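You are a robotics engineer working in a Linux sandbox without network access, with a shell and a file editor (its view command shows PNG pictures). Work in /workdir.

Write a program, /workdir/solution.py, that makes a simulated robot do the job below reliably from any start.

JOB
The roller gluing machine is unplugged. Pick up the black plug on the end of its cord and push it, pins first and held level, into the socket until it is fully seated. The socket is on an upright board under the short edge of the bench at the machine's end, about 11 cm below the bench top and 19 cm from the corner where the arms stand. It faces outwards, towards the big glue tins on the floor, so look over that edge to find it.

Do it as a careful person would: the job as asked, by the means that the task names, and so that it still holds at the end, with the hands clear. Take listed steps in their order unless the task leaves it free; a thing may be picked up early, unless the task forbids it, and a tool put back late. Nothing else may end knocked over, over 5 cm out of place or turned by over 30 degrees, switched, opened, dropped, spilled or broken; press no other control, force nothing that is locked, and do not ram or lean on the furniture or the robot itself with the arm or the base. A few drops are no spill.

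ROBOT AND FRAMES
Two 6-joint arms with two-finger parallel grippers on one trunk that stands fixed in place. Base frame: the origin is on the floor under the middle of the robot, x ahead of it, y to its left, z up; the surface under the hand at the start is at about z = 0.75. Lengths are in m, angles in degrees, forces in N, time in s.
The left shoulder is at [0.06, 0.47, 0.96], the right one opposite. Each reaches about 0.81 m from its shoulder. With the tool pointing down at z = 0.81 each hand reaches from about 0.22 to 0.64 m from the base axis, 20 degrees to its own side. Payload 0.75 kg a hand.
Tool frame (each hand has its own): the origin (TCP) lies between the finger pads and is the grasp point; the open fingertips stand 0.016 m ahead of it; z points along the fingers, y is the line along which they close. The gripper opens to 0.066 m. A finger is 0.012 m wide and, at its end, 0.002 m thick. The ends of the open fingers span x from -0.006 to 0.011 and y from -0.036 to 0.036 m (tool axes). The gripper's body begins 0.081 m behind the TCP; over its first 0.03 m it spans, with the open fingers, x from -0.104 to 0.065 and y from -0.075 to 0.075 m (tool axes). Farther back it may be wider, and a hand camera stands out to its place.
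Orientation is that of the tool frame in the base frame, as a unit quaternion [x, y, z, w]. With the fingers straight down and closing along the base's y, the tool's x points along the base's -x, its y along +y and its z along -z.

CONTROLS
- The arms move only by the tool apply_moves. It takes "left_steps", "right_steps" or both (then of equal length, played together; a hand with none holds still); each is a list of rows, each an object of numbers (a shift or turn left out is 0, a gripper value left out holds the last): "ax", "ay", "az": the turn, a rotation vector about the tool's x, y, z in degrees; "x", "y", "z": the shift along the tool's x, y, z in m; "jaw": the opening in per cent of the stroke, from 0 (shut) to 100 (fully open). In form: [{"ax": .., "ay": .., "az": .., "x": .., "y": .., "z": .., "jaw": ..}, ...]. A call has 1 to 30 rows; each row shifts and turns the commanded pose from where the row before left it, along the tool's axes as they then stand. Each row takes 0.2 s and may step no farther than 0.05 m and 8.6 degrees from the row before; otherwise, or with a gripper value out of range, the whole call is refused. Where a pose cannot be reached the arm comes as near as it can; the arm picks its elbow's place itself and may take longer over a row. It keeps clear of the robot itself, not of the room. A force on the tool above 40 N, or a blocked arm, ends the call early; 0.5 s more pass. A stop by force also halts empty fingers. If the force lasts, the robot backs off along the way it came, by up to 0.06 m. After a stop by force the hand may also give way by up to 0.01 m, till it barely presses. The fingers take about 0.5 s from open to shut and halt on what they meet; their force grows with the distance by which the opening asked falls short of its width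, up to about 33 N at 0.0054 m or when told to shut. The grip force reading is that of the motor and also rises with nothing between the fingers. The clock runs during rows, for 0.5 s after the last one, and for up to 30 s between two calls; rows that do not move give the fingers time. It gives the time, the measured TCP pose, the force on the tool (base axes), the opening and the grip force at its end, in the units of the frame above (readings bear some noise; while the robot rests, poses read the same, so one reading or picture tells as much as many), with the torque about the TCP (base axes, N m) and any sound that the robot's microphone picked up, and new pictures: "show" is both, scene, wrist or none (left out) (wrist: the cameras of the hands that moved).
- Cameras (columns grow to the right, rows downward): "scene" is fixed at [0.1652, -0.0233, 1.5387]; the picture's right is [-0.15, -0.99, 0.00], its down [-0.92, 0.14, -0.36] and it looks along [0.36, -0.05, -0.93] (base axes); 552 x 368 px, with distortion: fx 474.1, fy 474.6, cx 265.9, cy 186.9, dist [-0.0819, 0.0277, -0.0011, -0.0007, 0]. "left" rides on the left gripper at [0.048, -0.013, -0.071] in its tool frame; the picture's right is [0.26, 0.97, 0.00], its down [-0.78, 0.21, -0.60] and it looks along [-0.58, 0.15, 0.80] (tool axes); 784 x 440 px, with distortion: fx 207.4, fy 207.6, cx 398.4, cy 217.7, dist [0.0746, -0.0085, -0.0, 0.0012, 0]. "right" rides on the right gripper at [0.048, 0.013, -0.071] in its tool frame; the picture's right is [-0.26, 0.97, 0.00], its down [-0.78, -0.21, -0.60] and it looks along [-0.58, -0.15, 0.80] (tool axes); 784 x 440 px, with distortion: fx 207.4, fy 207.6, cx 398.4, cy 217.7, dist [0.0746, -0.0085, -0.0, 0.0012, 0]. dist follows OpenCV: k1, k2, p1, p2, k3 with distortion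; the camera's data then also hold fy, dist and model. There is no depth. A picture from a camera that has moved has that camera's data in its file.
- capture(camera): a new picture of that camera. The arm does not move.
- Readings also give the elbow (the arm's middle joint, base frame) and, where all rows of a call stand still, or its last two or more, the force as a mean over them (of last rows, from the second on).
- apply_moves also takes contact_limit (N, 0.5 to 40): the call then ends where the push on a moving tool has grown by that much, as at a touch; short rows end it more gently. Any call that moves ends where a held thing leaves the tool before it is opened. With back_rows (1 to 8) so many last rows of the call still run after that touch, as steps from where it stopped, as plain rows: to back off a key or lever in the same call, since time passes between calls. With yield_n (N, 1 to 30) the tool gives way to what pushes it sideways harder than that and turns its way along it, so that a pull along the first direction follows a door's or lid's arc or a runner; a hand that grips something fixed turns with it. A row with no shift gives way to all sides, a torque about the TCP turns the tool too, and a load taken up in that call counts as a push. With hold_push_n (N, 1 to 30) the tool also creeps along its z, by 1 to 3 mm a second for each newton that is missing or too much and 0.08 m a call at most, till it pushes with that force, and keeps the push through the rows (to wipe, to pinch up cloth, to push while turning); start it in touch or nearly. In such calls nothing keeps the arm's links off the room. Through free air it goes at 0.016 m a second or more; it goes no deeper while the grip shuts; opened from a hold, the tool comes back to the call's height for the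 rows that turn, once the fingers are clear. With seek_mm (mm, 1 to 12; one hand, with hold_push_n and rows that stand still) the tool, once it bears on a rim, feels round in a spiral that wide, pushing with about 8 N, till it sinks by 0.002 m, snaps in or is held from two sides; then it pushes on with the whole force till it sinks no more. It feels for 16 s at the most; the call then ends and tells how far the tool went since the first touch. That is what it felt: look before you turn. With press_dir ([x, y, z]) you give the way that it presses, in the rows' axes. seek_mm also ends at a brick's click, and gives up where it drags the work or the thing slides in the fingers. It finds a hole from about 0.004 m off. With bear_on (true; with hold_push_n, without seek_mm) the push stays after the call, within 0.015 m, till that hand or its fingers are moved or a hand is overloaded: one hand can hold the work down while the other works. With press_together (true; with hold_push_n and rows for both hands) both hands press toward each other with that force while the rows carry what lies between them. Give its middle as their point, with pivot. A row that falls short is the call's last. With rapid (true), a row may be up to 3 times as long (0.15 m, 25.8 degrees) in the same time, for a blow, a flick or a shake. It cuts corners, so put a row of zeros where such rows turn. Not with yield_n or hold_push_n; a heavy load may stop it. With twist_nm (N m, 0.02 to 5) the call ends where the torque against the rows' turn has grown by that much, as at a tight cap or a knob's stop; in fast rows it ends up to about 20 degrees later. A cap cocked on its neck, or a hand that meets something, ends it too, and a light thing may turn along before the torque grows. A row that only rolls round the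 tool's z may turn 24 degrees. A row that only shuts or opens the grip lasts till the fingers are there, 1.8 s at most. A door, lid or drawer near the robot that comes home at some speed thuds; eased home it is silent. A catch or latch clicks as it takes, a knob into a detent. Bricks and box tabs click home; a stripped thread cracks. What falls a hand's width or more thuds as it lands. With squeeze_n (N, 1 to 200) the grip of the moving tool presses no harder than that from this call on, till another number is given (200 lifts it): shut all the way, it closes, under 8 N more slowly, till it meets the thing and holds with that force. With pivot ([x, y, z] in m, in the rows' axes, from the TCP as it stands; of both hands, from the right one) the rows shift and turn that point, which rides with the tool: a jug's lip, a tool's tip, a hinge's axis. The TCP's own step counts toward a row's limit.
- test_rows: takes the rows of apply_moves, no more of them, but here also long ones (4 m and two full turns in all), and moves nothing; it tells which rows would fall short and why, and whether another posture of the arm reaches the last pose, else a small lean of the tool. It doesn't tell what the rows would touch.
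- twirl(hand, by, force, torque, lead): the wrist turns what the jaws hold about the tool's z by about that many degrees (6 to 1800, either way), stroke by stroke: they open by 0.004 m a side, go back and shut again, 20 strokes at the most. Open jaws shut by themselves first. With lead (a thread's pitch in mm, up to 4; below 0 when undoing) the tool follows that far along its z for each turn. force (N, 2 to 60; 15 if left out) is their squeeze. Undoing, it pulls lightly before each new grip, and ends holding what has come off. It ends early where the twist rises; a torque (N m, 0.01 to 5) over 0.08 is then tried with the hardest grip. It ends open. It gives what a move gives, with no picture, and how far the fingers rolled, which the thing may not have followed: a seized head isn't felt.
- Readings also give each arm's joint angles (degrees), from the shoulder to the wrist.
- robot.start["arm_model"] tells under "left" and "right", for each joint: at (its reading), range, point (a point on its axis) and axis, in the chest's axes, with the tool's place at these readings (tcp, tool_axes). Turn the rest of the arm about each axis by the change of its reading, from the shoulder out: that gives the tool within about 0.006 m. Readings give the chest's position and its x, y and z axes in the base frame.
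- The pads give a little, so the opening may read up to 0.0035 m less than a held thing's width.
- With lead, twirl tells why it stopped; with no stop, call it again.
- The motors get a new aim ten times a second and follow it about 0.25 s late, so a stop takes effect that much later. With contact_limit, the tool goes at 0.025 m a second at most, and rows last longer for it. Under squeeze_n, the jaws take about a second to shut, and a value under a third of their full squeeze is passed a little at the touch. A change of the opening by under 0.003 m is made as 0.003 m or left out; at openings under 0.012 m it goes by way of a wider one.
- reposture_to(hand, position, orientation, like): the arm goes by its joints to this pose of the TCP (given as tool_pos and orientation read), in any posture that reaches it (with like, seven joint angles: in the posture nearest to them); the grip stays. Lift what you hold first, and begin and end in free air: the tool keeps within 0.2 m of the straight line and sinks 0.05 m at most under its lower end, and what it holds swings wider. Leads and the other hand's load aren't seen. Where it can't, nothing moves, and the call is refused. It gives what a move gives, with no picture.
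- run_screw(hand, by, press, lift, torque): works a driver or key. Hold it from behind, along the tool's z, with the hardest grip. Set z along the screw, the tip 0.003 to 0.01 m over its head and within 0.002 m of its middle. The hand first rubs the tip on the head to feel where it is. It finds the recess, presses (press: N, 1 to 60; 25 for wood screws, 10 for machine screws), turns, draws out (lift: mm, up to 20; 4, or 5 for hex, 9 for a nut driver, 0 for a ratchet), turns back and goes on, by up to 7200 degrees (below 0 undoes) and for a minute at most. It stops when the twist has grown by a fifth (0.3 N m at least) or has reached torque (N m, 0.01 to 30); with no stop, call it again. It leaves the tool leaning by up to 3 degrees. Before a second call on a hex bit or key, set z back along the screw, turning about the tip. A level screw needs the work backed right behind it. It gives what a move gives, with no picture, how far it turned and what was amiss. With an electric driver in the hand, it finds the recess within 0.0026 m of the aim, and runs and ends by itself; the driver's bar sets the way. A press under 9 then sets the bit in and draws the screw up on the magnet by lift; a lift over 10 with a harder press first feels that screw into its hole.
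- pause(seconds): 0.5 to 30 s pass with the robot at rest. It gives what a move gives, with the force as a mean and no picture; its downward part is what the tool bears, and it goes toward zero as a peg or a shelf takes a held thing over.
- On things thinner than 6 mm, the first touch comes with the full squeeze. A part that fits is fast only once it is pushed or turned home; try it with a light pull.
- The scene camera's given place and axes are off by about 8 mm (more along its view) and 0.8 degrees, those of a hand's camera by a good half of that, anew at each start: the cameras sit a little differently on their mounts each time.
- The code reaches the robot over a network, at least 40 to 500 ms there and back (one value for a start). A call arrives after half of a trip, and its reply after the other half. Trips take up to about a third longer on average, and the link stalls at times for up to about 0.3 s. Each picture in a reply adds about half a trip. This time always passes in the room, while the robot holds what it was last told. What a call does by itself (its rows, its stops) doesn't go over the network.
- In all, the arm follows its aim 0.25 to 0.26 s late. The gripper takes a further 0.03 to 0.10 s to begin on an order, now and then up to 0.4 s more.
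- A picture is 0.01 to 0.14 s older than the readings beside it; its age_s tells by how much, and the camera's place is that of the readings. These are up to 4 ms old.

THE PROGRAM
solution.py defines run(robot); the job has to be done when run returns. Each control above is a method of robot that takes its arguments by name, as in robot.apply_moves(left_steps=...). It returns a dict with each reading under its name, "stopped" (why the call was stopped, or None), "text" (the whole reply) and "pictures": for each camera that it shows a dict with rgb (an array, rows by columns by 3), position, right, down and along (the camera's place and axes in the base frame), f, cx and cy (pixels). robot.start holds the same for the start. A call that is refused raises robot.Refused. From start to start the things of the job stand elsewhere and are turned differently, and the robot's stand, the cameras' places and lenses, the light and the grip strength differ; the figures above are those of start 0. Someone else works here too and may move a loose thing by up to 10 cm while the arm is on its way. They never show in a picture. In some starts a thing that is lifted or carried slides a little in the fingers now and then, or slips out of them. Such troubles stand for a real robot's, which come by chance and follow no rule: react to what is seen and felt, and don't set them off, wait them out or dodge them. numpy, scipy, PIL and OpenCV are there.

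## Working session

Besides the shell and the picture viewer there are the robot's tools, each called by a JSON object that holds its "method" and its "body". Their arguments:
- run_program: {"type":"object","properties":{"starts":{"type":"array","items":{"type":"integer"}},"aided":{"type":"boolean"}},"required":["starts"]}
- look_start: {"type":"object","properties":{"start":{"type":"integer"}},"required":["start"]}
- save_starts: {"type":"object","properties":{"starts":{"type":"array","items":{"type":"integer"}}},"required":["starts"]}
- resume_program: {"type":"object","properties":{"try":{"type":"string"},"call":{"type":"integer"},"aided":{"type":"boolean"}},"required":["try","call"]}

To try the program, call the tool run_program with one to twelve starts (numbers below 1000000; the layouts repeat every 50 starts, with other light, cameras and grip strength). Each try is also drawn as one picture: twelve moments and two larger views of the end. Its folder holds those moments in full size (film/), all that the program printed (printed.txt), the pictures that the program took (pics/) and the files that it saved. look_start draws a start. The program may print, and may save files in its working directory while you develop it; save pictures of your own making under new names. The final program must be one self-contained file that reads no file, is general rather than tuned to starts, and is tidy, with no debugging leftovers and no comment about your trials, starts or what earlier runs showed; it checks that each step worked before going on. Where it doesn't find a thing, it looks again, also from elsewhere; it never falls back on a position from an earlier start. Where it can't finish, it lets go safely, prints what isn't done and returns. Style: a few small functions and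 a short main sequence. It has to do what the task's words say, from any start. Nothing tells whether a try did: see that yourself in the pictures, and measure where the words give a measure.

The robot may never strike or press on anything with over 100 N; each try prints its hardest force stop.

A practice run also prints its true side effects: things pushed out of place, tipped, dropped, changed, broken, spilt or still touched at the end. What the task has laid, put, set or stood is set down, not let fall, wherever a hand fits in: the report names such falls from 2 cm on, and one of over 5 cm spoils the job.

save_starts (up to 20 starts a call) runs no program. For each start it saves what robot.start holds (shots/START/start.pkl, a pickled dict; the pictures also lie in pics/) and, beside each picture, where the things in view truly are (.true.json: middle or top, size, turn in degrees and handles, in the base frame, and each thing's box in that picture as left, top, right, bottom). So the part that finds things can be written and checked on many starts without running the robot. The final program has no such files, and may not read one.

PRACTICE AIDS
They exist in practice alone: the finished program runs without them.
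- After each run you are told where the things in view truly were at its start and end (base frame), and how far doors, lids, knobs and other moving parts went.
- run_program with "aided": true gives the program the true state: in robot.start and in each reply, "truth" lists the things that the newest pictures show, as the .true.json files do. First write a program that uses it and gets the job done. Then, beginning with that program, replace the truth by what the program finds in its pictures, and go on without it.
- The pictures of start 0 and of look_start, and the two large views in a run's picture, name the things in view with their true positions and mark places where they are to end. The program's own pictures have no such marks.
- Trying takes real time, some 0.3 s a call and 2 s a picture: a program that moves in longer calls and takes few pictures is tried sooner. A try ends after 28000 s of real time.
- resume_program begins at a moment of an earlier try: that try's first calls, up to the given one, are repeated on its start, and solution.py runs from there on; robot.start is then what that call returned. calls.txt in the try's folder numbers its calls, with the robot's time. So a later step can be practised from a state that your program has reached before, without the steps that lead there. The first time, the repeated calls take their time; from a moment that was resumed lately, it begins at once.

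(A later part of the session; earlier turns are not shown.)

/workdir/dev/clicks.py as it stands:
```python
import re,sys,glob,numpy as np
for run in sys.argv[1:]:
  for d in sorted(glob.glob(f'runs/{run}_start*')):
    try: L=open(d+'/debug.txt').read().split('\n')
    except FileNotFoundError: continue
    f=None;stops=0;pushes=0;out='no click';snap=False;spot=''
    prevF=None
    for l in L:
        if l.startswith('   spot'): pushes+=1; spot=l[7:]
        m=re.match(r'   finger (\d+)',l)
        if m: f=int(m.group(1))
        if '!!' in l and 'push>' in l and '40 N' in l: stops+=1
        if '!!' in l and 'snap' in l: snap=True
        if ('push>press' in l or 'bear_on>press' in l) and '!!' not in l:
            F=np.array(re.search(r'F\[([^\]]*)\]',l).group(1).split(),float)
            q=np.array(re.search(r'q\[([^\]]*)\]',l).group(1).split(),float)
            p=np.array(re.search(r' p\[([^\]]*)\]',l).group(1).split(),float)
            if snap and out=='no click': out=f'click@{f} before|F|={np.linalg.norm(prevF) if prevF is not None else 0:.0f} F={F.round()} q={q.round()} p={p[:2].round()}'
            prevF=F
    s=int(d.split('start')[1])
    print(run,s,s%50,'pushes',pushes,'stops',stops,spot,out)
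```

```bash
cd /workdir && cat src/d_job.py
```

```text
# ---------------------------------------------------------------- finding the socket and the plug

FACING = turn(x=-90)           # the socket faces +y; a plug turned like this has its cord up
HAND_OVER = turn(z=195)        # the plug upright, its cord towards the left hand
ON_BOTH_PINS = [turn(x=tilt) for tilt in (-45, 0, 25, 45)]                     # how the plug may rest on the bench
ON_ONE_PIN = [turn(x=tilt) @ turn(y=way * roll)
              for tilt, roll in ((24, 28), (18, 48), (5, 68), (-32, 35)) for way in (1, -1)]
TAKING, PLUGGING = (44, 50, 74, 75, 44, 110), (38, 33, 95, 46, 20, -61)        # postures of the left arm
RESTING = np.array([4, -16, 118, 0, 77, 4])
RAISING = np.array([0, -12, 0, 0, 0, 0])
SURVEY = turn(z=45) @ turn(y=160) @ shift(0.03, 0, -0.13)                      # the right tool, looking at the origin


def find_socket(left):
    """Looks back under the bench's edge, from further places if need be."""
    guesses = [shift(x, y, BENCH - 0.11) @ FACING
               for x in np.arange(0.33, 0.64, 0.025) for y in np.arange(-0.12, 0.12, 0.015)]
    for place in ((0.46, 0.13, 0.75), (0.40, 0.14, 0.72), (0.52, 0.14, 0.72), (0.46, 0.19, 0.78)):
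        left.go(shift(*place) @ turn(x=-15) @ HAND_OVER @ boot_grip(50, 30), near=TAKING, jaw=100)
        view = left.look(calibrate=True)
        score, socket = best(view.find(SOCKET, at, 0.015, (5, 5, 5)) for at in view.search(SOCKET, guesses, 16, keep=3))
        if score > 0.6:
            return socket
    raise Trouble("the socket was not found")


def bench_corner(socket):
    return socket[:2, 3] - (0.19, 0)


def right_way_round(view, corner, plug):
    """The body looks the same end for end. The boot tells which end is which, and cannot point into the bench."""
    def evidence(at):
        _, tilt, roll = Rotation.from_matrix(at[:3, :3]).as_euler("ZXY", degrees=True)
        in_bench = tilt + abs(roll) / 4 > 36 and carry(at, BOOT)[:, 1].max() < corner[1] - 0.008
        return boot_showing(view, at) - 0.6 * in_bench

    other = plug @ turn(z=180)
    return other if evidence(other) > evidence(plug) + 0.15 else plug


def plug_on_bench(view, corner, spots, spread, expected=None, least=0.55):
    """The plug in a view of the bench, as expected or resting anyhow at one of the spots; or None."""
    turns = [turn(z=yaw) @ stance for yaw in range(0, 360, 20) for stance in ON_BOTH_PINS + ON_ONE_PIN]
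    fits = [view.find(PLUG, shift(*spot), spread, (15, 6, 10), turns) for spot in spots]
    if expected is not None:
        score, plug = view.find(PLUG, expected, 0.025, (8, 8, 8))
        fits.append((score + 0.05, plug))
    score, plug = best((score - ((at[2, 3] - LYING) / 0.06) ** 2, at) for score, at in fits)
    return right_way_round(view, corner, plug) if score > least else None


def find_plug(robot, left, right, corner):
    """The plug as the right hand sees it from near, and a test for what stands round it.
    The scene camera only tells where to look first."""
    scene = View(robot.capture(camera="scene")["pictures"]["scene"])
    scene.hidden = scene.cover([carry(arm.tool, HAND) for arm in (left, right)])
    seen = plug_on_bench(scene, corner, dark_spots(scene, corner), 0.008, least=0.35)
    spots = [shift(*corner + step, LYING) for step in itertools.product((0.1, 0.2), (-0.06, -0.17))]
    for spot in spots if seen is None else [seen] + spots:
        right.go(shift(*spot[:3, 3]) @ SURVEY, near=(45, 40, 70, 0, 60, 0), damping=0.01, jaw=100)
        view = right.look(calibrate=True)
        nearby = [at for at in dark_spots(view, corner) if np.linalg.norm(at - spot[:3, 3]) < 0.13]
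        plug = plug_on_bench(view, corner, nearby, 0.025, seen if spot is seen else None)
        if plug is not None:
            if spot is seen and np.linalg.norm((plug - seen)[:2, 3]) < 0.05:
                scene.place = shift(*(plug - seen)[:3, 3]) @ scene.place
            return plug, clutter_test(scene, corner, plug[:3, 3])
    raise Trouble("the plug was not found")


def follow(view, shape, guess, spread, name):
    """A thing that should be near the guess; searched for more widely if it is not."""
    found = view.find(shape, guess, spread, (5, 5, 5))
    if found[0] < 0.65:
        turns = [turn(*by) for by in itertools.product((-14, 0, 14), repeat=3) if np.count_nonzero(by) < 3]
        score, at = view.find(shape, guess, spread + 0.008, (8, 8, 8), turns)
        found = best([found, (score - 0.05, at)])
    if found[0] < 0.5:
        raise Trouble(f"the {name} is not where it should be")
    return found[1]


# ---------------------------------------------------------------- picking the plug up and handing it over

BODY_GRIPS = [*itertools.product((-60, -45, -37, -30, 0, 10, 20, 30, 45, 60, 72), (0, -12, 12, -25, 25)),
              *itertools.product((15, 30), (-70, 70))]


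def body_grip(lean, side, flip):
    """The right tool in the plug's frame: across the body, leaning away from the cord, from behind or from a side.
    From far round a side it takes the body's nose, clear of the pins."""
    axes = turn(y=side) @ turn(x=-lean) @ aim((0, 0, -1), (0, flip, 0))
    return shift(y=0.005 if abs(side) < 45 else 0.014) @ axes @ shift(-0.003, 0, -0.007)


def boot_grip(rise, swing):
    """The left tool in the plug's frame: across the cord's boot, slanting towards the body."""
    along = (turn(y=-swing) @ turn(x=rise))[:3, :3] @ (0, 0, -1)
    return shift(0, -0.0235, 0) @ aim(along, (0, 1, 0)) @ shift(-0.008, 0, -0.016)


def usable_boot_grips(left, socket):
    """The best grip first. The farther the socket, the more the hand has to point along the arm;
    pointing more than that takes the wrist towards its stops."""
    grips = []
    for grip, spare in ((boot_grip(50, 30), 3), (boot_grip(46, 35), 3), (boot_grip(43, 42), -np.inf)):
        joints = left.nearest(socket @ shift(z=0.02), inv(grip), PLUGGING, 0.01)
        if joints[3] % 180 < 140 if grips else left.high[1] - joints[1] > spare:
            grips.append(grip)
    return grips


def choose_meeting(left, socket, grip):
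    """Where the plug changes hands: over the bench's end, and well within the left arm's reach."""
    for nearer, yaw in ((0.06, 0), (0.075, 5), (0.09, 10), (0.105, 15)):
        meeting = shift(socket[0, 3] - nearer, socket[1, 3] - 0.10, BENCH + 0.07) @ turn(z=yaw) @ HAND_OVER
        if left.high[1] - left.nearest(meeting, inv(grip), TAKING, 0.01)[1] > 7:
            break
    return meeting


def strain(joints):
    """How hard a posture is on the arm: 0 when it is well within its reach."""
    _, shoulder, elbow, _, wrist, roll = joints
    return np.maximum(0, (shoulder - 67, 45 - elbow, 18 - elbow, 15 - wrist, abs(roll) - 165)) @ (9, 0.6, 3, 3, 3)


def crowding(cluttered, tool):
    """How low the hand's corners and open fingertips hang over the bench and over the things on it."""
    corners, tips = carry(tool, HAND_CORNERS), carry(tool, OPEN_TIPS)
    height, lowest_tip = (corners[:, 2] - BENCH) / MM, (tips[:, 2].min() - BENCH) / MM
    over_things = 0.5 * cluttered(corners) @ np.maximum(170 - height, 0)
    return over_things + 2 * max(0, 60 - height.min()) + 20 * max(0, 30 - height.min(), 8 - lowest_tip)


def rated_postures(arm, tool, cluttered):
    return [(strain(joints) + crowding(cluttered, tool), joints) for joints in arm.postures(tool)]


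def cord_up(plug):
    return plug[2, 1] < -0.4


def destinations(plug, meeting, lean, side, flip):
    """Where a grip can take the plug: a cost, the pose, and whether it changes hands there.
    A grip that leaves the left hand no room only serves to put the plug where a better grip reaches it.
    If its cord points up, it is first brought near like that, and from there laid with its cord down."""
    if abs(side) > 45:
        return [(0, shift(-0.06, 0, 0.02) @ meeting @ turn(x=-6) @ turn(y=-side / 3), True)]
    tightness = max(0, 20 - lean - side / 4) * (3 if flip > 0 else 1.25)
    if tightness <= 30:
        return [(tightness, meeting @ turn(y=-side / 3), True)]
    nearer = shift(*meeting[:3, 3] + (-0.04, 0.02, -0.02))
    stays_up = cord_up(plug) and np.linalg.norm((plug - nearer)[:2, 3]) > 0.045
    stance = turn(z=-60) @ turn(x=-45) if stays_up else turn(z=heading(plug, 0) + 10) @ turn(x=12)
    return [(100 + abs(yaw), nearer @ turn(z=yaw) @ stance, False) for yaw in (0, -30, 30)]


def choose_body_grip(right, plug, cluttered, meeting, wound):
    """The grip, the postures for taking and giving, and whether the plug changes hands. The cord unwinds on the way."""
    choices = []
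    for (lean, side), flip in itertools.product(BODY_GRIPS, (1, -1)):
        grip, slant = body_grip(lean, side, flip), 9 * abs(side) ** 0.5 + 0.2 * abs(lean - 25)
        for tightness, goal, changes_hands in destinations(plug, meeting, lean, side, flip):
            unwind = heading(goal, wound) - heading(plug, wound)
            ends = [rated_postures(right, at @ grip, cluttered) for at in (plug, goal)]
            for (taking, take), (giving, give) in itertools.product(*ends):
                winds = abs((give - take) @ (1, 0, 0, 0, 0, -1) - unwind) > 180
                choices.append((slant + tightness + taking + giving + 90 * winds, grip, take, give, changes_hands))
    insist(choices, "the plug is out of reach")
    return min(choices, key=lambda choice: choice[0])[1:]


def hover(right, tool, posture, height):
    """Takes the open hand to a height over this pose; gives the view from there."""
    insist(right.go(shift(z=height) @ tool, near=posture, stride=0.02), "the right hand met something")
    return right.look(calibrate=True)


def carry_low(right, joints):
    """Takes the plug to these joints, level and low over the bench."""
    height = right.forward(joints)[0][2, 3]
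    for step in np.linspace(right.joints, joints, 4)[1:]:
        tool, jac = right.forward(step)
        rise = max(height - tool[2, 3], BENCH + 0.05 - carry(tool, HAND_CORNERS)[:, 2].min())
        step[1] += np.degrees(rise / jac[2, 1])
        insist(right.holds() and right.reach(step, stride=0.02) and right.holds(), "the plug left the right hand")


def pick_up(right, plug, cluttered, corner, meeting, wound):
    """Takes the plug by its body and holds it out. It plans anew if the plug looks otherwise from near."""
    for _ in range(3):
        grip, take, give, changes_hands = choose_body_grip(right, plug, cluttered, meeting, wound)
        _p('grip', _grip(grip), take, give, changes_hands)
        right.reach(take + RAISING)
        view = hover(right, plug @ grip, take, 0.05)
        planned, plug = plug, plug_on_bench(view, corner, [plug[:3, 3]], 0.012, plug)
        insist(plug is not None, "the plug is not where it was")
        if np.linalg.norm(between(planned, plug)[3:]) < 18:
            break
        right.reach(right.joints + RAISING)
    plug = follow(hover(right, plug @ grip, take, 0.02), PLUG, plug, 0.006, "plug")
    insist(right.go(plug @ grip, within=0.002, stride=0.015), "the right hand met something")
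    across = np.abs(grip[:3, 1]) @ np.ptp(BODY, axis=0)
    insist(right.take(inv(grip), 0.022, across + 0.004), "the plug was not gripped")
    insist(right.go(shift(z=0.04) @ right.tool, stride=0.015), "the plug was not lifted")
    carry_low(right, give)
    if not changes_hands:
        right.taken_at = right.joints
        raise Trouble("the plug had to be put within better reach")


def plug_on_offer(view, right, guess, spread):
    """The plug between the right fingers or on the bench, as the left hand sees it."""
    in_front = fingers(right.width + 0.001, 16, -60) if right.holds() else []
    shape = PLUG + [(carry(inv(right.held), part), None) for part in in_front]
    turns = [turn(z=yaw) @ turn(x=tilt) for yaw in (-7, 0, 7) for tilt in (-16, -8, 0, 8, 16)]
    score, plug = view.find(shape, guess, spread, (6, 6, 6), turns)
    return plug if score > 0.65 else follow(view, shape, guess, spread + 0.01, "plug")


def check_hold(left, grip, degrees):
    """Sees how the plug sits in the left hand, which has to be within so many degrees of the grip."""
    insist(left.holds(), "the plug left the left hand")
    left.held = inv(left.tool) @ follow(left.look(), PLUG, left.tool @ left.held, 0.006, "plug")
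    _p('   held', between(inv(grip), left.held) * (1e3, 1e3, 1e3, 1, 1, 1))
    insist(np.linalg.norm(between(inv(grip), left.held)[3:]) < degrees, "the plug sits askew in the left hand")


def close_in(left, right, plug, grip, spread, **options):
    """Takes the left hand to this pose at the plug and sees it anew. A plug on the bench must not give way."""
    insist(left.go(plug @ grip, **options), "the left hand met something")
    seen = plug_on_offer(left.look(), right, plug, spread)
    insist(right.holds() or np.linalg.norm(between(plug, seen)[3:]) < 12, "the plug turned away from the fingers")
    return seen


def take_boot(left, right, plug, grip, posture):
    """The left hand closes in on the plug, picture by picture, and takes it by the boot.
    The fingers come narrow and from above, so that their tips do not catch a cord that curls sideways."""
    above, options = grip @ shift(x=0.007), dict(near=posture, damping=0.01)
    insist(left.go(plug @ above @ shift(z=-0.08), jaw=100, **options), "the left hand met something")
    plug = plug_on_offer(left.look(calibrate=True), right, plug, 0.05)
    for back, spread in ((0.045, 0.012), (0.02, 0.006)):
        plug = close_in(left, right, plug, above @ shift(z=-back), spread, stride=back / 2, jaw=38, **options)
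    for _ in range(4):
        plug = close_in(left, right, plug, grip, 0.004, within=0.001, stride=0.01)
        _p('   boot', between(plug @ grip, left.tool) * (1e3, 1e3, 1e3, 1, 1, 1))
        if np.linalg.norm(between(plug @ grip, left.tool)[:3]) < 0.0025:
            break
    insist(left.take(inv(left.tool) @ plug, 0.008, 0.012), "the boot was not gripped")


def direct_grip(left, plug, cluttered, grips):
    """If the plug's boot points up within the left hand's easy reach, a grip and a posture for it; else None."""
    for grip in grips if cord_up(plug) else ():
        for cost, posture in rated_postures(left, plug @ grip, cluttered):
            if cost < 40 and posture[2] > 42:
                return grip, posture
    return None


def take_from_bench(left, right, plug, grip, posture):
    for arm, joints in ((right, RESTING), (left, left.joints + RAISING), (left, posture + RAISING)):
        insist(arm.reach(joints), "a hand met something")
    take_boot(left, right, plug, grip, posture)
    check_hold(left, grip, 15)


def hand_over(left, right, grip):
    take_boot(left, right, right.tool @ right.held, grip, TAKING)
    right.grip(100)
    right.go(right.tool @ shift(z=-0.06))
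    right.reach(RESTING)
    check_hold(left, grip, 15)


def set_down(arm, corner):
    """Lowers the held plug on to the bench, clear of its edges and turned as it was taken:
    turned otherwise, its cord would twist it over."""
    plug = arm.forward(arm.taken_at)[0] @ arm.first_held
    x, y = corner + (0.07, -0.05) - plug[:2, 3]
    plug = shift(max(x, 0), min(y, 0), BENCH - carry(plug, np.vstack([BODY] + PINS))[:, 2].min()) @ plug
    if np.abs(arm.joints - arm.taken_at).max() > 3 or max(x, -y) > 0:
        arm.reach(arm.taken_at + RAISING / 2, stride=0.02)
    arm.go(shift(z=-0.003) @ plug, arm.held, stride=0.01)


def clear_hands(left, right, socket):
    """Puts a held plug back on the bench, and takes both hands up and away, open."""
    if left.tool[2, 3] < BENCH:
        left.go(shift(y=0.05) @ left.tool, damping=0.5, stride=0.01)
        left.go(shift(z=0.16) @ left.tool, stride=0.02)
    for arm, jaw in ((left, 45), (right, 100)):
        if arm.holds():
            set_down(arm, bench_corner(socket))
        arm.grip(jaw)
        arm.go(arm.tool @ shift(z=-0.05), damping=0.5, stride=0.015)
        arm.reach(arm.joints + RAISING)
        arm.reach(RESTING)


# ---------------------------------------------------------------- plugging in

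ENTRIES = np.array([(-0.2, 0), (-0.2, -0.6), (0.5, 0), (-0.9, 0), (-0.2, 0.8)]) * MM        # aims at the holes
CLOSE_FIT = (2, 2, 1.5, 1.5, 1, 1)        # pixels within which edges count, round by round, when the guess is good


def plug_in_fingers(view, left):
    """The plug held by its boot. Between flat pads it swings two ways but hardly slides, unless the picture says so."""
    guess, pads = left.tool @ left.held, GRIPPED @ aim((0, 1, 0), left.held[1, :3])
    shape = [(carry(inv(pads), part), weight) for part, weight in PLUG]
    score, at = view.fit(shape, guess @ pads, guess @ pads, (0.0002, 0.0005, 0.0005, 2, 0.5, 3), CLOSE_FIT)
    _p('   pads', round(score, 2), between(guess @ pads, at) * (1e3, 1e3, 1e3, 1, 1, 1))
    slid_score, slid = view.find(PLUG, guess, 0.004, (5, 5, 5))
    score, plug = best([(score, at @ inv(pads)), (slid_score - 0.07, slid)])
    return plug if score > 0.55 else follow(view, PLUG, guess, 0.004, "plug")


def track(view, socket):
    """The socket with its holes hidden. Its rim alone tells its pose poorly, so it is held to the last sight."""
    score, at = view.fit(SOCKET, socket, socket, [0.001] * 3 + [0.3] * 3, CLOSE_FIT)
    _p('   track', round(score, 2), between(socket, at) * (1e3, 1e3, 1e3, 1, 1, 1))
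    return at if score > 0.6 else follow(view, SOCKET, socket, 0.004, "socket")


def sight(left, socket, spread=None):
    """Sees the held plug and the socket in one picture; gives the socket and the pin tips' shift and turn from it."""
    insist(left.holds(), "the plug left the left hand")
    view = left.look()
    plug = plug_in_fingers(view, left)
    left.held = inv(left.tool) @ plug
    view.hidden |= view.cover([carry(plug, part) for part in [BODY, BOOT] + PINS], 3)
    socket = follow(view, SOCKET, socket, spread, "socket") if spread else track(view, socket)
    _p('   tips', between(socket, plug @ PIN_TIPS) * (1e3, 1e3, 1e3, 1, 1, 1), _depth())
    return socket, between(socket, plug @ PIN_TIPS)


def least_yaw(left):
    """The plug may have rolled between the pads.
    Turned less than this about its cord, it would take the hand into the bench's edge."""
    along = left.held[2, :3]
    return np.degrees(np.arctan2(along[0], -along[2])) - 45


def line_up(left, socket, miss, entry):
    """Steers the pin tips to the mouths of the holes, picture by picture; gives the last sight."""
    for _ in range(10):
        yaw = max(0, least_yaw(left))
        gap, lined_up = miss[2], np.hypot(*miss[:2] - entry) < 0.002 and np.linalg.norm(miss[3:] - (0, yaw, 0)) < 6
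        if gap < (0.0008 if lined_up else -0.003):
            break
        goal = shift(*entry, -0.0015 if lined_up and gap < 0.003 else max(0.6 * gap - 0.001, 0.001)) @ turn(y=yaw)
        left.go(socket @ goal, left.held @ PIN_TIPS, damping=0.1 if gap > 0.008 else 0.5, stride=0.01)
        socket, miss = sight(left, socket)
    return socket, miss


def urge(left, socket, miss, entry, force):
    """Pushes the pins in, or draws them out, and gives a new sight. Once the holes' mouths guide them, the plug rolls
    between the pads, and the hand keeps the boot behind them. Past the mouths it pushes along the line down to them,
    the steeper the more the plug noses down."""
    past_mouths, pitch = miss[2] < -0.003, np.clip(miss[3], 0, 6)
    tips = shift(*miss[:2] if past_mouths else entry, miss[2])
    if miss[2] > -0.0012:
        goal, held = tips @ turn(y=max(0, least_yaw(left))), PIN_TIPS
        way = socket[:3, :3] @ (0, 0, -1)
    else:
        goal = tips @ inv(PIN_TIPS) @ GRIPPED
        held = GRIPPED @ turn(x=-miss[3] * (force < 0), y=-max(miss[4], least_yaw(left)))
        way = (socket @ turn(y=miss[4]))[:3, :3] @ (0, 0.7 + 0.11 * pitch if past_mouths else 0.2 * pitch, -1)
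    left.press(socket @ goal, left.held @ held, force * way)
    _p('   force', force)
    return sight(left, socket)


def slide_in(left, socket, miss, entry):
    """Pushes ever harder while the plug stays about level, and draws back if that fails;
    gives the socket, and whether the pins now bear the plug."""
    for force in (3, 5, 7, 9, 11, 13, 15, 18):
        guided = miss[2] < (-0.002 if force <= 11 and miss[3] < 2.5 else -0.003)
        if miss[2] > -0.009 and (force <= 7 or guided) and miss[3] < 7.5:
            socket, miss = urge(left, socket, miss, entry, force)
    for force in (-3, -6, -9, -12) if miss[2] > -0.0065 else ():
        if miss[2] < -0.003:
            socket, miss = urge(left, socket, miss, entry, force)
    return socket, miss[2] < -0.004


def bring(left, socket, rise, gap):
    """Takes the pin tips to a height over the holes and a distance from the socket's face."""
    goal = shift(0, gap, rise) @ socket @ turn(y=max(0, least_yaw(left)))
    insist(left.go(goal, left.held @ PIN_TIPS, stride=0.012), "the plug was not carried")


def approach(left, socket):
    """Comes from above and afar, so that no joint has to turn back against its friction near the holes; gives the last
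    sight. If the cord lies across the socket, it goes round and down close by the bench's edge, to brush it aside."""
    for _ in range(4):
        for rise, gap, spread in ((0.04, 0.06, 0.03), (0.015, 0.03, 0.01), (0.005, 0.014, 0.01)):
            bring(left, socket, rise, gap)
            socket, miss = sight(left, socket, spread)
            _p('   cord', cord_across(left.last_view, socket))
        if not cord_across(left.last_view, socket):
            insist(np.linalg.norm(miss[3:]) < 12, "the plug cannot be held square to the socket")
            return socket, miss
        for rise, gap in ((0.04, 0.11), (0.2, 0.1), (0.2, 0.015), (0.06, 0.012)):
            bring(left, socket, rise, gap)
    raise Trouble("the cord lies across the socket")


def start_pins(left, socket, grip):
    """Carries the plug down close by the bench's edge, which keeps a loop of cord back, and gets its pins in."""
    past_edge = left.nearest(shift(0, 0.063, 0.16) @ socket, left.held, PLUGGING, 0.01)
    for joints in (left.joints, past_edge):
        insist(left.reach(joints + RAISING / 2, stride=0.02), "the plug was not carried")
    check_hold(left, grip, 22)
    bring(left, socket, 0.06, 0.03)
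    for entry in ENTRIES:
        socket, miss = line_up(left, *approach(left, socket), entry)
        socket, entered = slide_in(left, socket, miss, entry)
        if entered:
            return socket
        left.go(socket @ shift(z=0.015), left.held @ PIN_TIPS, damping=0.5, stride=0.01)
    raise Trouble("the pins did not go into the holes")


def inspect(left, socket):
    """The socket, and how far the back of the plug in it stands off its face. Looks from farther back if need be."""
    for _ in range(3):
        view = left.look()
        fingers_alone = view.hidden
        view.hidden = view.hidden | view.cover([carry(socket, block((-20, 20), (-45, 22), (0, 42), 5))])
        seen = view.find(SOCKET, socket, 0.01, (3, 3, 3))[1]
        view.hidden = fingers_alone
        guesses = [seen @ shift(z=z) for z in np.arange(0.012, 0.03, 0.003)]
        score, plug = best(view.fit(PLUG, at, at, (0.0005, 0.001, 0.003, 2, 2, 2), (2, 1.5, 1, 1)) for at in guesses)
        _p('   tips', round(score, 2), between(seen, plug @ PIN_TIPS) * (1e3, 1e3, 1e3, 1, 1, 1), _depth())
        if score > 0.45:
            return seen, between(seen, plug)[2] + 0.012
        left.go(shift(0, 0.012, 0.005) @ left.tool, damping=0.5)
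    raise Trouble("the plug did not stay in the socket")


def bear_on(left, socket, spot, tip, way):
    """Pushes ever harder till the plug clicks, or the fingertips come to the edge of its back."""
    for force in (6, 12, 17, 20, 22, 24, 26, 28, 30):
        x, y, z = between(socket, left.tool @ tip)[:3]
        _p('   finger', force, between(spot, left.tool @ tip) * (1e3, 1e3, 1e3, 1, 1, 1), left.lead[:, 1:3].ravel())
        if abs(x) > 0.013 or abs(y) > 0.017 or not left.press(spot @ shift(z=z), tip, force * way) or left.clicked:
            break
    left.relax()


def push(left, socket, tip, back):
    """Pushes on the plug's back with shut fingertips, as near its middle as the arm reaches and towards its pins,
    and backs off open."""
    farthest = left.forward(left.nearest(socket @ shift(z=back), tip, left.joints, 0.2))[0] @ tip
    spot = socket @ shift(*np.clip(between(socket, farthest)[:2], (-0.004, -0.01), 0.004))
    _p('   spot', between(socket, spot)[:2] * 1000)
    left.grip(0)
    if left.width > 0.003:
        left.grip(100)
    else:
        left.go(spot @ shift(z=back + 0.003), tip, within=0.002, stride=0.01, damping=0.2)
        bear_on(left, socket, spot, tip, unit(carry(socket, (0, 0, -0.008)) - carry(spot, (0, 0, back))))
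    left.go(shift(-0.005, 0.025, 0.01) @ left.tool, stride=0.01, damping=0.5)
    left.grip(100)


def fingertips(grip):
    """The shut fingertips in the tool's frame, with the socket's axes in a push. The hand points as it did in the grip,
    but not too far sideways, and is rolled so that it clears the bench."""
    along = min(grip[:3, 2], boot_grip(42, 38)[:3, 2], key=lambda way: way[0])
    return inv(aim(along, (0, 1, 1)) @ shift(0.002, 0, -0.016))


def press_home(left, socket, tip):
    """Lets go of the boot, which lies too far from the pins' line for a firm push, and pushes the plug's back."""
    left.relax()
    left.grip(45)
    left.go(shift(-0.015, 0.04, 0.015) @ left.tool, stride=0.01, damping=0.5)
    left.go(socket @ shift(0, -0.01, 0.065), tip, damping=0.2, jaw=100)
    socket, back = inspect(left, socket)
    for _ in range(8):
        left.go(socket @ shift(z=0.056), tip, stride=0.01, damping=0.01)
        socket, back = inspect(left, socket)
        push(left, socket, tip, back)
        socket, back = inspect(left, socket)
        if left.clicked and back < 0.028:
            return
    raise Trouble("the plug is in the socket but did not click home")


def fetch_and_start(robot, left, right, socket, grips):
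    """Gets the pins into the socket; after a mishap it clears the hands and begins again.
    A curl of the cord can spoil a grip straight from the bench, so after one the right hand has the next turns."""
    corner, meeting, right_turns = bench_corner(socket), choose_meeting(left, socket, grips[0]), 0
    wound = 150        # within half a turn of this heading, the plug turns without putting a loop in its cord
    for tries_left in range(13, -1, -1):
        plug, cluttered = find_plug(robot, left, right, corner)
        wound = (heading(plug, wound) + heading(meeting, wound)) / 2
        direct = right_turns <= 0 and direct_grip(left, plug, cluttered, grips)
        right_turns = 4 if direct else right_turns - 1
        _p('DIRECT', direct and direct[1])
        try:
            if direct:
                take_from_bench(left, right, plug, *direct)
                return start_pins(left, socket, direct[0])
            pick_up(right, plug, cluttered, corner, meeting, wound)
            hand_over(left, right, grips[0])
            return start_pins(left, socket, grips[0])
        except Trouble as trouble:
            _p('TROUBLE', trouble)
            if not tries_left:
                raise
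            print(f"Once more: {trouble}.")
            clear_hands(left, right, socket)
            socket = find_socket(left)


def run(robot):
    left, right = Arm(robot, "left"), Arm(robot, "right")
    left.other, right.other, socket = right, left, None
    try:
        right.reach(RESTING)
        socket = find_socket(left)
        grips = usable_boot_grips(left, socket)
        socket = fetch_and_start(robot, left, right, socket, grips)
        press_home(left, socket, fingertips(grips[0]))
        left.go(shift(-0.03, 0.06, 0.08) @ left.tool, damping=0.5)
        print("The plug is seated in the socket.")
    except (Trouble, robot.Refused) as trouble:
        print(f"The plug is not seated: {trouble}.")
        clear_hands(left, right, socket)
```

```bash
cd /workdir && ./build.sh && cat src/c_arm.py && python dev/clicks.py 096
```

```text
# ---------------------------------------------------------------- moving

STIFFNESS = np.array([2.8, 3.2, 4.0, 1.5, 2.0, 1.0])    # N m for each degree that a joint is off its aim
SAG = np.array([0.1, 0.9, -0.15, 0, 0.25, 0])           # degrees by which a joint rests beyond its aim
FRICTION = np.array([0.25, 1.35, 0.35, 0, 0.4, 0])      # degrees of aim that pass before a bending joint follows
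JOINTS = [0, 1, 3, 4, 5, 6]
STRETCHED = 50


class Chain:
    """The kinematics of one arm."""

    def __init__(self, start, side):
        model = start["arm_model"][side]
        chest = pose(np.transpose(start["chest axes"]), start["chest position"])
        self.zero = np.array(model["at"])[JOINTS]
        self.low, self.high = np.array(model["range"])[JOINTS].T
        self.axes = unit(np.array(model["axis"])[JOINTS] @ chest[:3, :3].T)
        self.points = carry(chest, model["point"])[JOINTS]
        self.end = chest @ pose(Rotation.from_matrix(np.transpose(model["tool_axes"])).as_matrix(), model["tcp"])

    def forward(self, joints):
        """The tool's pose and the Jacobian."""
        link, axes, points = np.eye(4), [], []
        spins = Rotation.from_rotvec(self.axes * (joints - self.zero)[:, None], degrees=True).as_matrix()
        for axis, point, spin in zip(self.axes, self.points, spins):
            axes.append(link[:3, :3] @ axis)
            points.append(carry(link, point))
            link = link @ pose(spin, point - spin @ point)
        tool = link @ self.end
        return tool, np.vstack([np.cross(axes, tool[:3, 3] - points).T, np.transpose(axes)])

    def solve(self, goal, joints):
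        """The joints near the given ones that put the tool at goal, or None."""
        for _ in range(60):
            tool, jac = self.forward(joints)
            miss = np.r_[goal[:3, 3] - tool[:3, 3], Rotation.from_matrix(goal[:3, :3] @ tool[:3, :3].T).as_rotvec()]
            if np.abs(miss).max() < 1e-5:
                return joints
            step = np.degrees(np.linalg.solve(jac.T @ jac + 1e-5 * np.eye(6), jac.T @ miss))
            joints = joints + step * min(1, 20 / np.abs(step).max())
            joints[2] = max(joints[2], 3)
        return None

    def postures(self, goal):
        """All elbow-up postures for goal within the joints' ranges."""
        here, there = (np.degrees(np.arctan2(*(at[:3, 3] - self.points[0])[1::-1])) for at in (self.end, goal))
        first = self.solve(goal, np.array([self.zero[0] + self.axes[0, 2] * (there - here), 40, 70, 0, 50, 0]))
        if first is None:
            return []
        both = [first, first * (1, 1, 1, 1, -1, 1) + (0, 0, 0, 180, 0, 180)]
        both = [(joints + 180) % 360 - 180 for joints in both]
        return [joints for joints in both if np.all((self.low < joints) & (joints < self.high))]


class Trouble(Exception):
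    """A step did not work."""


def insist(worked, otherwise):
    if not worked:
        raise Trouble(otherwise)


class Arm(Chain):
    """One arm: moves planned in its joints, with their friction allowed for, and its hand's camera."""

    def __init__(self, robot, side):
        super().__init__(robot.start, side)
        self.robot, self.side = robot, side
        self.lead = np.array([FRICTION, -FRICTION]) - SAG
        self.mount, self.mount_score, self.brightest = None, 0, robot.start["pictures"][side]["rgb"]
        self.held, self.first_held, self.taken_at, self.clicked = None, None, None, False
        self.other, self.last_view, self.seen_from = None, None, None
        self.halt(robot.start)

    def note(self, reply):
        self.reply = reply
        axes = Rotation.from_quat(reply[self.side + "_orientation"]).as_matrix()
        self.tool = pose(axes, reply[self.side + "_tool_pos"])
        self.width = reply[self.side + "_width"]
        angles = np.array(reply[self.side + "_joint angles"], float)[JOINTS]
        joints = self.solve(self.tool, angles)
        self.joints = angles if joints is None else joints

    def halt(self, reply):
        """At the start and after a stop of either arm, the rows count from where the tool stands, or, turned
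        the same, from as near as the joints' ranges allow."""
        self.note(reply)
        self.sent = self.joints
        if np.any(self.joints > self.high):
            self.sent = self.nearest(self.tool, np.eye(4), np.minimum(self.joints, self.high), 0.01, place=0.1)

    def nearest(self, goal, held, joints, damping=0.1, slack=1e-6, place=3):
        """The joints near the given ones that bring what the tool holds nearest to goal.
        A millimetre off its place counts as so many degrees off its turn."""
        def misses(trial):
            miss = between(goal, self.forward(trial)[0] @ held)
            return np.r_[place * miss[:3] / MM, miss[3:], damping * (trial - joints)]

        low, high = self.low + 0.4, np.maximum(joints, self.high - 0.05 - np.maximum(self.lead[0], 0.2)) + slack
        return least_squares(misses, np.clip(joints, low, high), bounds=(low, high), xtol=1e-6).x

    def drive(self, aims, jaw=None, rest=0, stride=0.04, **options):
        """Leads the joints' aims straight to new ones; tells whether the move ran to its end."""
        aims = np.clip(aims, self.low + 0.05, self.high - 0.05)
        for count in itertools.count(1):
            path = [self.forward(joints)[0] for joints in np.linspace(self.sent, aims, count + 1)]
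            steps = np.array([between(a, b) for a, b in zip(path, path[1:])])
            if np.all(np.linalg.norm(steps.reshape(-1, 2, 3), axis=2) < (stride, 7.5)):
                break
        rows = [dict(zip(("x", "y", "z", "ax", "ay", "az"), map(float, step))) for step in steps] + [{}] * rest
        if jaw is not None:
            rows[0]["jaw"] = jaw
        for part in np.array_split(rows, (len(rows) + 29) // 30):
            self.note(self.robot.apply_moves(**{self.side + "_steps": list(part)}, **options))
            self.clicked |= "snap" in str(self.reply.get("heard"))
            if self.reply["stopped"]:
                self.other.halt(self.reply)
            if self.reply["stopped"] or "out of reach" in self.reply["text"]:
                self.halt(self.reply)
                return False
        self.sent = aims
        return True

    def lead_to(self, joints, **options):
        """One move to these joints, aiming past them by what each joint is known to lag."""
        before, miss = self.joints, joints - self.joints
        there = np.abs(miss) < np.minimum(FRICTION, 0.08)
        done = self.drive(np.where(there, self.sent, joints + np.where(miss > 0, *self.lead)), **options)
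        lag = np.clip(self.sent - self.joints, -2 * FRICTION - SAG, 2 * FRICTION - SAG)
        for lead, way in zip(self.lead, (1, -1)) if done else ():
            followed = way * (self.joints - before) > 0.1
            learnt = np.where(followed, (lead + lag) / 2, way * np.maximum(way * lead, way * lag))
            lead[:] = np.where(way * miss > 0.08, learnt, lead)
        return done

    def reach(self, joints, within=1.0, **options):
        """Moves to these joints and, given a tolerance (m), corrects till the tool rests that near.
        With the elbow nearly straight, friction alone can read as a blow, so it goes on there while it gains ground."""
        to_go = np.inf
        for _ in range(5):
            done = self.lead_to(joints, **options)
            off = np.linalg.norm(between(self.tool, self.forward(joints)[0])[:3])
            before, to_go = to_go, np.abs(joints - self.joints)[:3].sum()
            if off < within if done else self.joints[2] > STRETCHED or to_go > before - 0.5:
                break
        return done or off < 0.004

    def go(self, goal, held=np.eye(4), near=None, damping=0.1, **options):
        """Moves what the tool holds to goal, in the posture that it has or in one near the given joints."""
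        return self.reach(self.nearest(goal, held, self.joints if near is None else near, damping), **options)

    def press(self, goal, held, force):
        """Aims the joints so that what the tool holds, held up short of goal, pushes with the force (N).
        Each joint's friction is allowed for in the way that it would turn if the thing gave way, its range aside.
        The wrist stays as it was at the last look, since the readings' errors change as it turns."""
        joints = self.nearest(goal, held, np.r_[self.joints[:3], self.seen_from[3:]], 0.5)
        tool, jac = self.forward(joints)
        torques = jac.T @ np.r_[force, np.cross(tool[:3, :3] @ held[:3, 3], force)]
        onward = self.nearest(shift(*0.005 * unit(force)) @ goal, held, joints, 0.5, slack=2) - joints
        return self.drive(joints + np.where(onward > -0.02, *self.lead) + torques / STIFFNESS, rest=2)

    def relax(self):
        return self.drive(self.joints - SAG, rest=1)

    def grip(self, jaw):
        self.drive(self.sent, jaw=jaw, rest=2)
        self.held = None

    def take(self, held, narrowest, widest):
        """Shuts the fingers on a thing at this pose in the tool's frame; tells whether they met it."""
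        self.grip(0)
        if narrowest < self.width < widest:
            self.held, self.first_held, self.taken_at, self.clicked = held, held, self.joints, False
        return self.holds()

    def holds(self):
        return self.held is not None and self.width > 0.006

    def look(self, calibrate=False):
        """A picture from the hand. The open fingertips show how the camera really sits on the hand;
        each pixel's brightest value over all such pictures sets them off against a light ground."""
        self.drive(self.sent, show="wrist")
        picture = self.reply["pictures"][self.side]
        view = View(picture)
        if calibrate:
            self.brightest = np.maximum(self.brightest, picture["rgb"])
            tips = View({**picture, "rgb": self.brightest})
            score, seen = tips.find(finger_shape(self.width, -20), self.tool, 0.018, (0.3, 0.3, 0.3))
            if score > self.mount_score:
                self.mount, self.mount_score = inv(seen) @ view.place, score
        if self.mount is not None:
            view.place = self.tool @ self.mount
        view.hidden = view.cover([carry(self.tool, part) for part in fingers(self.width, 16, -60)], 3)
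        self.last_view, self.seen_from = view, self.joints
        return view
096 148 48 pushes 1 stops 1  [-0.  0.] click@26 before|F|=33 F=[-4. 36. 15.] q=[  41.   61.   83.  120.   10. -151.] p=[493.  61.]
096 198 48 pushes 7 stops 4  [-0.  0.] click@24 before|F|=33 F=[-5. 34.  7.] q=[  41.   62.   86.  126.   11. -157.] p=[479.  65.]
096 248 48 pushes 2 stops 1  [-0.  0.] click@22 before|F|=38 F=[-5. 32. 14.] q=[  41.   60.   85.  126.   10. -157.] p=[487.  60.]
096 48 48 pushes 2 stops 1  [-0.  0.] click@17 before|F|=27 F=[-7. 26. 15.] q=[  41.   60.   85.  126.   10. -157.] p=[482.  61.]
096 98 48 pushes 2 stops 1  [-0. -0.] click@22 before|F|=33 F=[-4. 33. 14.] q=[  41.   61.   84.  125.   12. -156.] p=[488.  60.]
```

{"method": "run_program", "body": {"starts": [1503,1553,1508,1558,1501,1551,1534,1584]}}

```text
start 1503: the program ran to its end; ended at 501 s after 247 calls; force stops 0; side effects: none; picture: runs/097_start1503/film.png
truly, at the start (base frame, m): roller gluing machine plug middle [0.443, -0.06, 0.766], turned -55.0 degrees; socket middle [0.48, -0.002, 0.64], turned -180.0 degrees; wooden mallet middle [0.744, -0.316, 0.804], turned 151.0 degrees; tangle of rubber bands middle [0.665, -0.12, 0.769], turned 105.0 degrees; tangle of rubber bands middle [0.687, -0.204, 0.769], turned 105.0 degrees; white work tray middle [0.615, -0.385, 0.765], turned 90.0 degrees; tangle of rubber bands middle [0.709, -0.285, 0.769], turned 105.0 degrees; rubber band tin middle [0.716, -0.195, 0.769], turned 105.0 degrees; tangle of rubber bands middle [0.723, -0.105, 0.769], turned 105.0 degrees; tangle of rubber bands middle [0.745, -0.187, 0.769], turned 105.0 degrees
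truly, at the end (base frame, m): roller gluing machine plug middle [0.48, 0.012, 0.64], turned 0.0 degrees; socket middle [0.48, -0.002, 0.64], turned -180.0 degrees; roller gluing machine cord middle [0.601, 0.007, 0.578]; tangle of rubber bands middle [0.665, -0.12, 0.769], turned 105.0 degrees; tangle of rubber bands middle [0.723, -0.105, 0.769], turned 105.0 degrees; white work tray middle [0.615, -0.385, 0.765], turned 90.0 degrees; batch card middle [0.602, -0.57, 0.759], turned 99.0 degrees; glued block of batch cards middle [0.598, -0.575, 0.755], turned 92.0 degrees; wooden mallet middle [0.744, -0.316, 0.804], turned 151.0 degrees; tangle of rubber bands middle [0.687, -0.204, 0.769], turned 105.0 degrees; rubber band tin middle [0.716, -0.195, 0.769], turned 105.0 degrees; rubber stamp middle [0.595, -0.7, 0.79], turned 90.0 degrees; tangle of rubber bands middle [0.745, -0.187, 0.769], turned 105.0 degrees
Once more: the boot was not gripped.
Once more: the plug had to be put within better reach.
Once more: the plug had to be put within better reach.
Once more: the plug had to be put within better reach.
Once more: the plug had to be put within better reach.
The plug is seated in the socket.

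start 1553: the program ran to its end; ended at 112 s after 77 calls; force stops 0; side effects: none; picture: runs/097_start1553/film.png
truly, at the start (base frame, m): roller gluing machine plug middle [0.443, -0.06, 0.766], turned -55.0 degrees; socket middle [0.48, -0.002, 0.64], turned -180.0 degrees; wooden mallet middle [0.744, -0.316, 0.804], turned 151.0 degrees; tangle of rubber bands middle [0.665, -0.12, 0.769], turned 105.0 degrees
truly, at the end (base frame, m): roller gluing machine plug middle [0.48, 0.012, 0.64], turned -1.0 degrees; socket middle [0.48, -0.002, 0.64], turned -180.0 degrees; roller gluing machine cord middle [0.601, 0.007, 0.578]; tangle of rubber bands middle [0.665, -0.12, 0.769], turned 105.0 degrees; tangle of rubber bands middle [0.723, -0.105, 0.769], turned 105.0 degrees; white work tray middle [0.615, -0.385, 0.765], turned 90.0 degrees; batch card middle [0.602, -0.57, 0.759], turned 99.0 degrees; glued block of batch cards middle [0.598, -0.575, 0.755], turned 92.0 degrees; wooden mallet middle [0.744, -0.316, 0.804], turned 151.0 degrees; tangle of rubber bands middle [0.687, -0.204, 0.769], turned 105.0 degrees; rubber band tin middle [0.716, -0.195, 0.769], turned 105.0 degrees; rubber stamp middle [0.595, -0.7, 0.79], turned 90.0 degrees; tangle of rubber bands middle [0.745, -0.187, 0.769], turned 105.0 degrees
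The plug is seated in the socket.

start 1508: the program ran to its end; ended at 104 s after 72 calls; force stops 0; side effects: none; picture: runs/097_start1508/film.png
truly, at the start (base frame, m): roller gluing machine plug middle [0.396, -0.041, 0.766], turned -54.0 degrees; socket middle [0.48, -0.002, 0.64], turned -180.0 degrees; wooden mallet middle [0.744, -0.316, 0.804], turned 151.0 degrees; roller gluing machine cord middle [0.558, 0.003, 0.661]; tangle of rubber bands middle [0.665, -0.12, 0.769], turned 105.0 degrees
truly, at the end (base frame, m): roller gluing machine plug middle [0.48, 0.012, 0.64], turned 1.0 degrees; socket middle [0.48, -0.002, 0.64], turned -180.0 degrees; roller gluing machine cord middle [0.6, 0.001, 0.577]; white work tray middle [0.615, -0.385, 0.765], turned 90.0 degrees; batch card middle [0.602, -0.57, 0.759], turned 99.0 degrees; glued block of batch cards middle [0.598, -0.575, 0.755], turned 92.0 degrees; wooden mallet middle [0.744, -0.316, 0.804], turned 151.0 degrees; rubber band tin middle [0.716, -0.195, 0.769], turned 105.0 degrees; rubber stamp middle [0.595, -0.7, 0.79], turned 90.0 degrees
The plug is seated in the socket.

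start 1558: the program ran to its end; ended at 116 s after 78 calls; force stops 0; side effects: none; picture: runs/097_start1558/film.png
truly, at the start (base frame, m): roller gluing machine plug middle [0.396, -0.041, 0.766], turned -54.0 degrees; socket middle [0.48, -0.002, 0.64], turned -180.0 degrees; wooden mallet middle [0.744, -0.316, 0.804], turned 151.0 degrees; white work tray middle [0.615, -0.385, 0.765], turned 90.0 degrees; tangle of rubber bands middle [0.665, -0.12, 0.769], turned 105.0 degrees; tangle of rubber bands middle [0.687, -0.204, 0.769], turned 105.0 degrees; tangle of rubber bands middle [0.709, -0.285, 0.769], turned 105.0 degrees; rubber band tin middle [0.716, -0.195, 0.769], turned 105.0 degrees; roller gluing machine cord middle [0.558, 0.003, 0.661]; tangle of rubber bands middle [0.723, -0.105, 0.769], turned 105.0 degrees; tangle of rubber bands middle [0.745, -0.187, 0.769], turned 105.0 degrees; tangle of rubber bands middle [0.767, -0.269, 0.769], turned 105.0 degrees; glue pot lid middle [0.77, -0.409, 0.834], turned 90.0 degrees
truly, at the end (base frame, m): roller gluing machine plug middle [0.48, 0.012, 0.64], turned 1.0 degrees; socket middle [0.48, -0.002, 0.64], turned -180.0 degrees; roller gluing machine cord middle [0.6, 0.001, 0.577]; tangle of rubber bands middle [0.665, -0.12, 0.769], turned 105.0 degrees; tangle of rubber bands middle [0.723, -0.105, 0.769], turned 105.0 degrees; white work tray middle [0.615, -0.385, 0.765], turned 90.0 degrees; batch card middle [0.602, -0.57, 0.759], turned 99.0 degrees; glued block of batch cards middle [0.598, -0.575, 0.755], turned 92.0 degrees; wooden mallet middle [0.744, -0.316, 0.804], turned 151.0 degrees; tangle of rubber bands middle [0.687, -0.204, 0.769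], turned 105.0 degrees; rubber band tin middle [0.716, -0.195, 0.769], turned 105.0 degrees; rubber stamp middle [0.595, -0.7, 0.79], turned 90.0 degrees; tangle of rubber bands middle [0.745, -0.187, 0.769], turned 105.0 degrees
The plug is seated in the socket.

start 1501: the program ran to its end; ended at 219 s after 112 calls; force stops 0; side effects: none; picture: runs/097_start1501/film.png
truly, at the start (base frame, m): roller gluing machine plug middle [0.493, -0.085, 0.771], turned -123.0 degrees; socket middle [0.48, -0.002, 0.64], turned -180.0 degrees; wooden mallet middle [0.745, -0.316, 0.804], turned 151.0 degrees; white work tray middle [0.615, -0.385, 0.765], turned 90.0 degrees; tangle of rubber bands middle [0.665, -0.12, 0.769], turned 105.0 degrees; tangle of rubber bands middle [0.687, -0.203, 0.769], turned 105.0 degrees
truly, at the end (base frame, m): roller gluing machine plug middle [0.48, 0.012, 0.64], turned 1.0 degrees; socket middle [0.48, -0.002, 0.64], turned -180.0 degrees; roller gluing machine cord middle [0.656, 0.015, 0.629]; tangle of rubber bands middle [0.665, -0.12, 0.769], turned 105.0 degrees; tangle of rubber bands middle [0.723, -0.105, 0.769], turned 105.0 degrees; white work tray middle [0.615, -0.385, 0.765], turned 90.0 degrees; batch card middle [0.602, -0.57, 0.759], turned 99.0 degrees; glued block of batch cards middle [0.598, -0.575, 0.755], turned 92.0 degrees; tangle of rubber bands middle [0.687, -0.203, 0.769], turned 105.0 degrees; wooden mallet middle [0.745, -0.316, 0.804], turned 151.0 degrees; rubber band tin middle [0.716, -0.194, 0.769], turned 105.0 degrees; rubber stamp middle [0.595, -0.7, 0.79], turned 90.0 degrees; tangle of rubber bands middle [0.745, -0.187, 0.769], turned 105.0 degrees
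Once more: the plug had to be put within better reach.
The plug is seated in the socket.

start 1551: the program ran to its end; ended at 116 s after 74 calls; force stops 0; side effects: none; picture: runs/097_start1551/film.png
truly, at the start (base frame, m): roller gluing machine plug middle [0.493, -0.085, 0.771], turned -123.0 degrees; socket middle [0.48, -0.002, 0.64], turned -180.0 degrees; wooden mallet middle [0.745, -0.316, 0.804], turned 151.0 degrees; white work tray middle [0.615, -0.385, 0.765], turned 90.0 degrees; tangle of rubber bands middle [0.665, -0.12, 0.769], turned 105.0 degrees; tangle of rubber bands middle [0.687, -0.203, 0.769], turned 105.0 degrees
truly, at the end (base frame, m): roller gluing machine plug middle [0.48, 0.012, 0.64], turned 0.0 degrees; socket middle [0.48, -0.002, 0.64], turned -180.0 degrees; roller gluing machine cord middle [0.656, 0.015, 0.629]; tangle of rubber bands middle [0.665, -0.12, 0.769], turned 105.0 degrees; white work tray middle [0.615, -0.385, 0.765], turned 90.0 degrees; batch card middle [0.602, -0.57, 0.759], turned 99.0 degrees; glued block of batch cards middle [0.598, -0.575, 0.755], turned 92.0 degrees; tangle of rubber bands middle [0.687, -0.203, 0.769], turned 105.0 degrees; wooden mallet middle [0.745, -0.316, 0.804], turned 151.0 degrees; rubber band tin middle [0.716, -0.194, 0.769], turned 105.0 degrees; rubber stamp middle [0.595, -0.7, 0.79], turned 90.0 degrees
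The plug is seated in the socket.

start 1534: the program ran to its end; ended at 209 s after 115 calls; force stops 0; side effects: none; picture: runs/097_start1534/film.png
truly, at the start (base frame, m): roller gluing machine plug middle [0.436, -0.042, 0.771], turned -11.0 degrees; socket middle [0.48, -0.002, 0.64], turned -180.0 degrees; wooden mallet middle [0.745, -0.316, 0.804], turned 151.0 degrees; white work tray middle [0.615, -0.385, 0.765], turned 90.0 degrees; tangle of rubber bands middle [0.665, -0.12, 0.769], turned 105.0 degrees; tangle of rubber bands middle [0.687, -0.203, 0.769], turned 105.0 degrees
truly, at the end (base frame, m): roller gluing machine plug middle [0.48, 0.012, 0.64], turned 1.0 degrees; socket middle [0.48, -0.002, 0.64], turned -180.0 degrees; roller gluing machine cord middle [0.675, -0.011, 0.554]; white work tray middle [0.615, -0.385, 0.765], turned 90.0 degrees; batch card middle [0.602, -0.57, 0.759], turned 99.0 degrees; glued block of batch cards middle [0.598, -0.575, 0.755], turned 92.0 degrees; wooden mallet middle [0.745, -0.316, 0.804], turned 151.0 degrees; rubber band tin middle [0.716, -0.194, 0.769], turned 105.0 degrees
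Once more: the plug had to be put within better reach.
The plug is seated in the socket.

start 1584: the program ran to its end; ended at 204 s after 114 calls; force stops 0; side effects: none; picture: runs/097_start1584/film.png
truly, at the start (base frame, m): roller gluing machine plug middle [0.436, -0.042, 0.771], turned -11.0 degrees; socket middle [0.48, -0.002, 0.64], turned -180.0 degrees; wooden mallet middle [0.744, -0.316, 0.804], turned 151.0 degrees; roller gluing machine cord middle [0.61, -0.002, 0.65]; tangle of rubber bands middle [0.665, -0.12, 0.769], turned 105.0 degrees; tangle of rubber bands middle [0.687, -0.204, 0.769], turned 105.0 degrees
truly, at the end (base frame, m): roller gluing machine plug middle [0.48, 0.012, 0.64], turned 0.0 degrees; socket middle [0.48, -0.002, 0.64], turned -180.0 degrees; tangle of rubber bands middle [0.665, -0.12, 0.769], turned 105.0 degrees; roller gluing machine cord middle [0.679, -0.012, 0.555]; tangle of rubber bands middle [0.723, -0.105, 0.769], turned 105.0 degrees; white work tray middle [0.615, -0.385, 0.765], turned 90.0 degrees; batch card middle [0.602, -0.57, 0.759], turned 99.0 degrees; glued block of batch cards middle [0.598, -0.575, 0.755], turned 92.0 degrees; wooden mallet middle [0.744, -0.316, 0.804], turned 151.0 degrees; tangle of rubber bands middle [0.687, -0.204, 0.769], turned 105.0 degrees; rubber band tin middle [0.716, -0.195, 0.769], turned 105.0 degrees; tangle of rubber bands middle [0.745, -0.187, 0.769], turned 105.0 degrees
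Once more: the plug had to be put within better reach.
The plug is seated in the socket.
```

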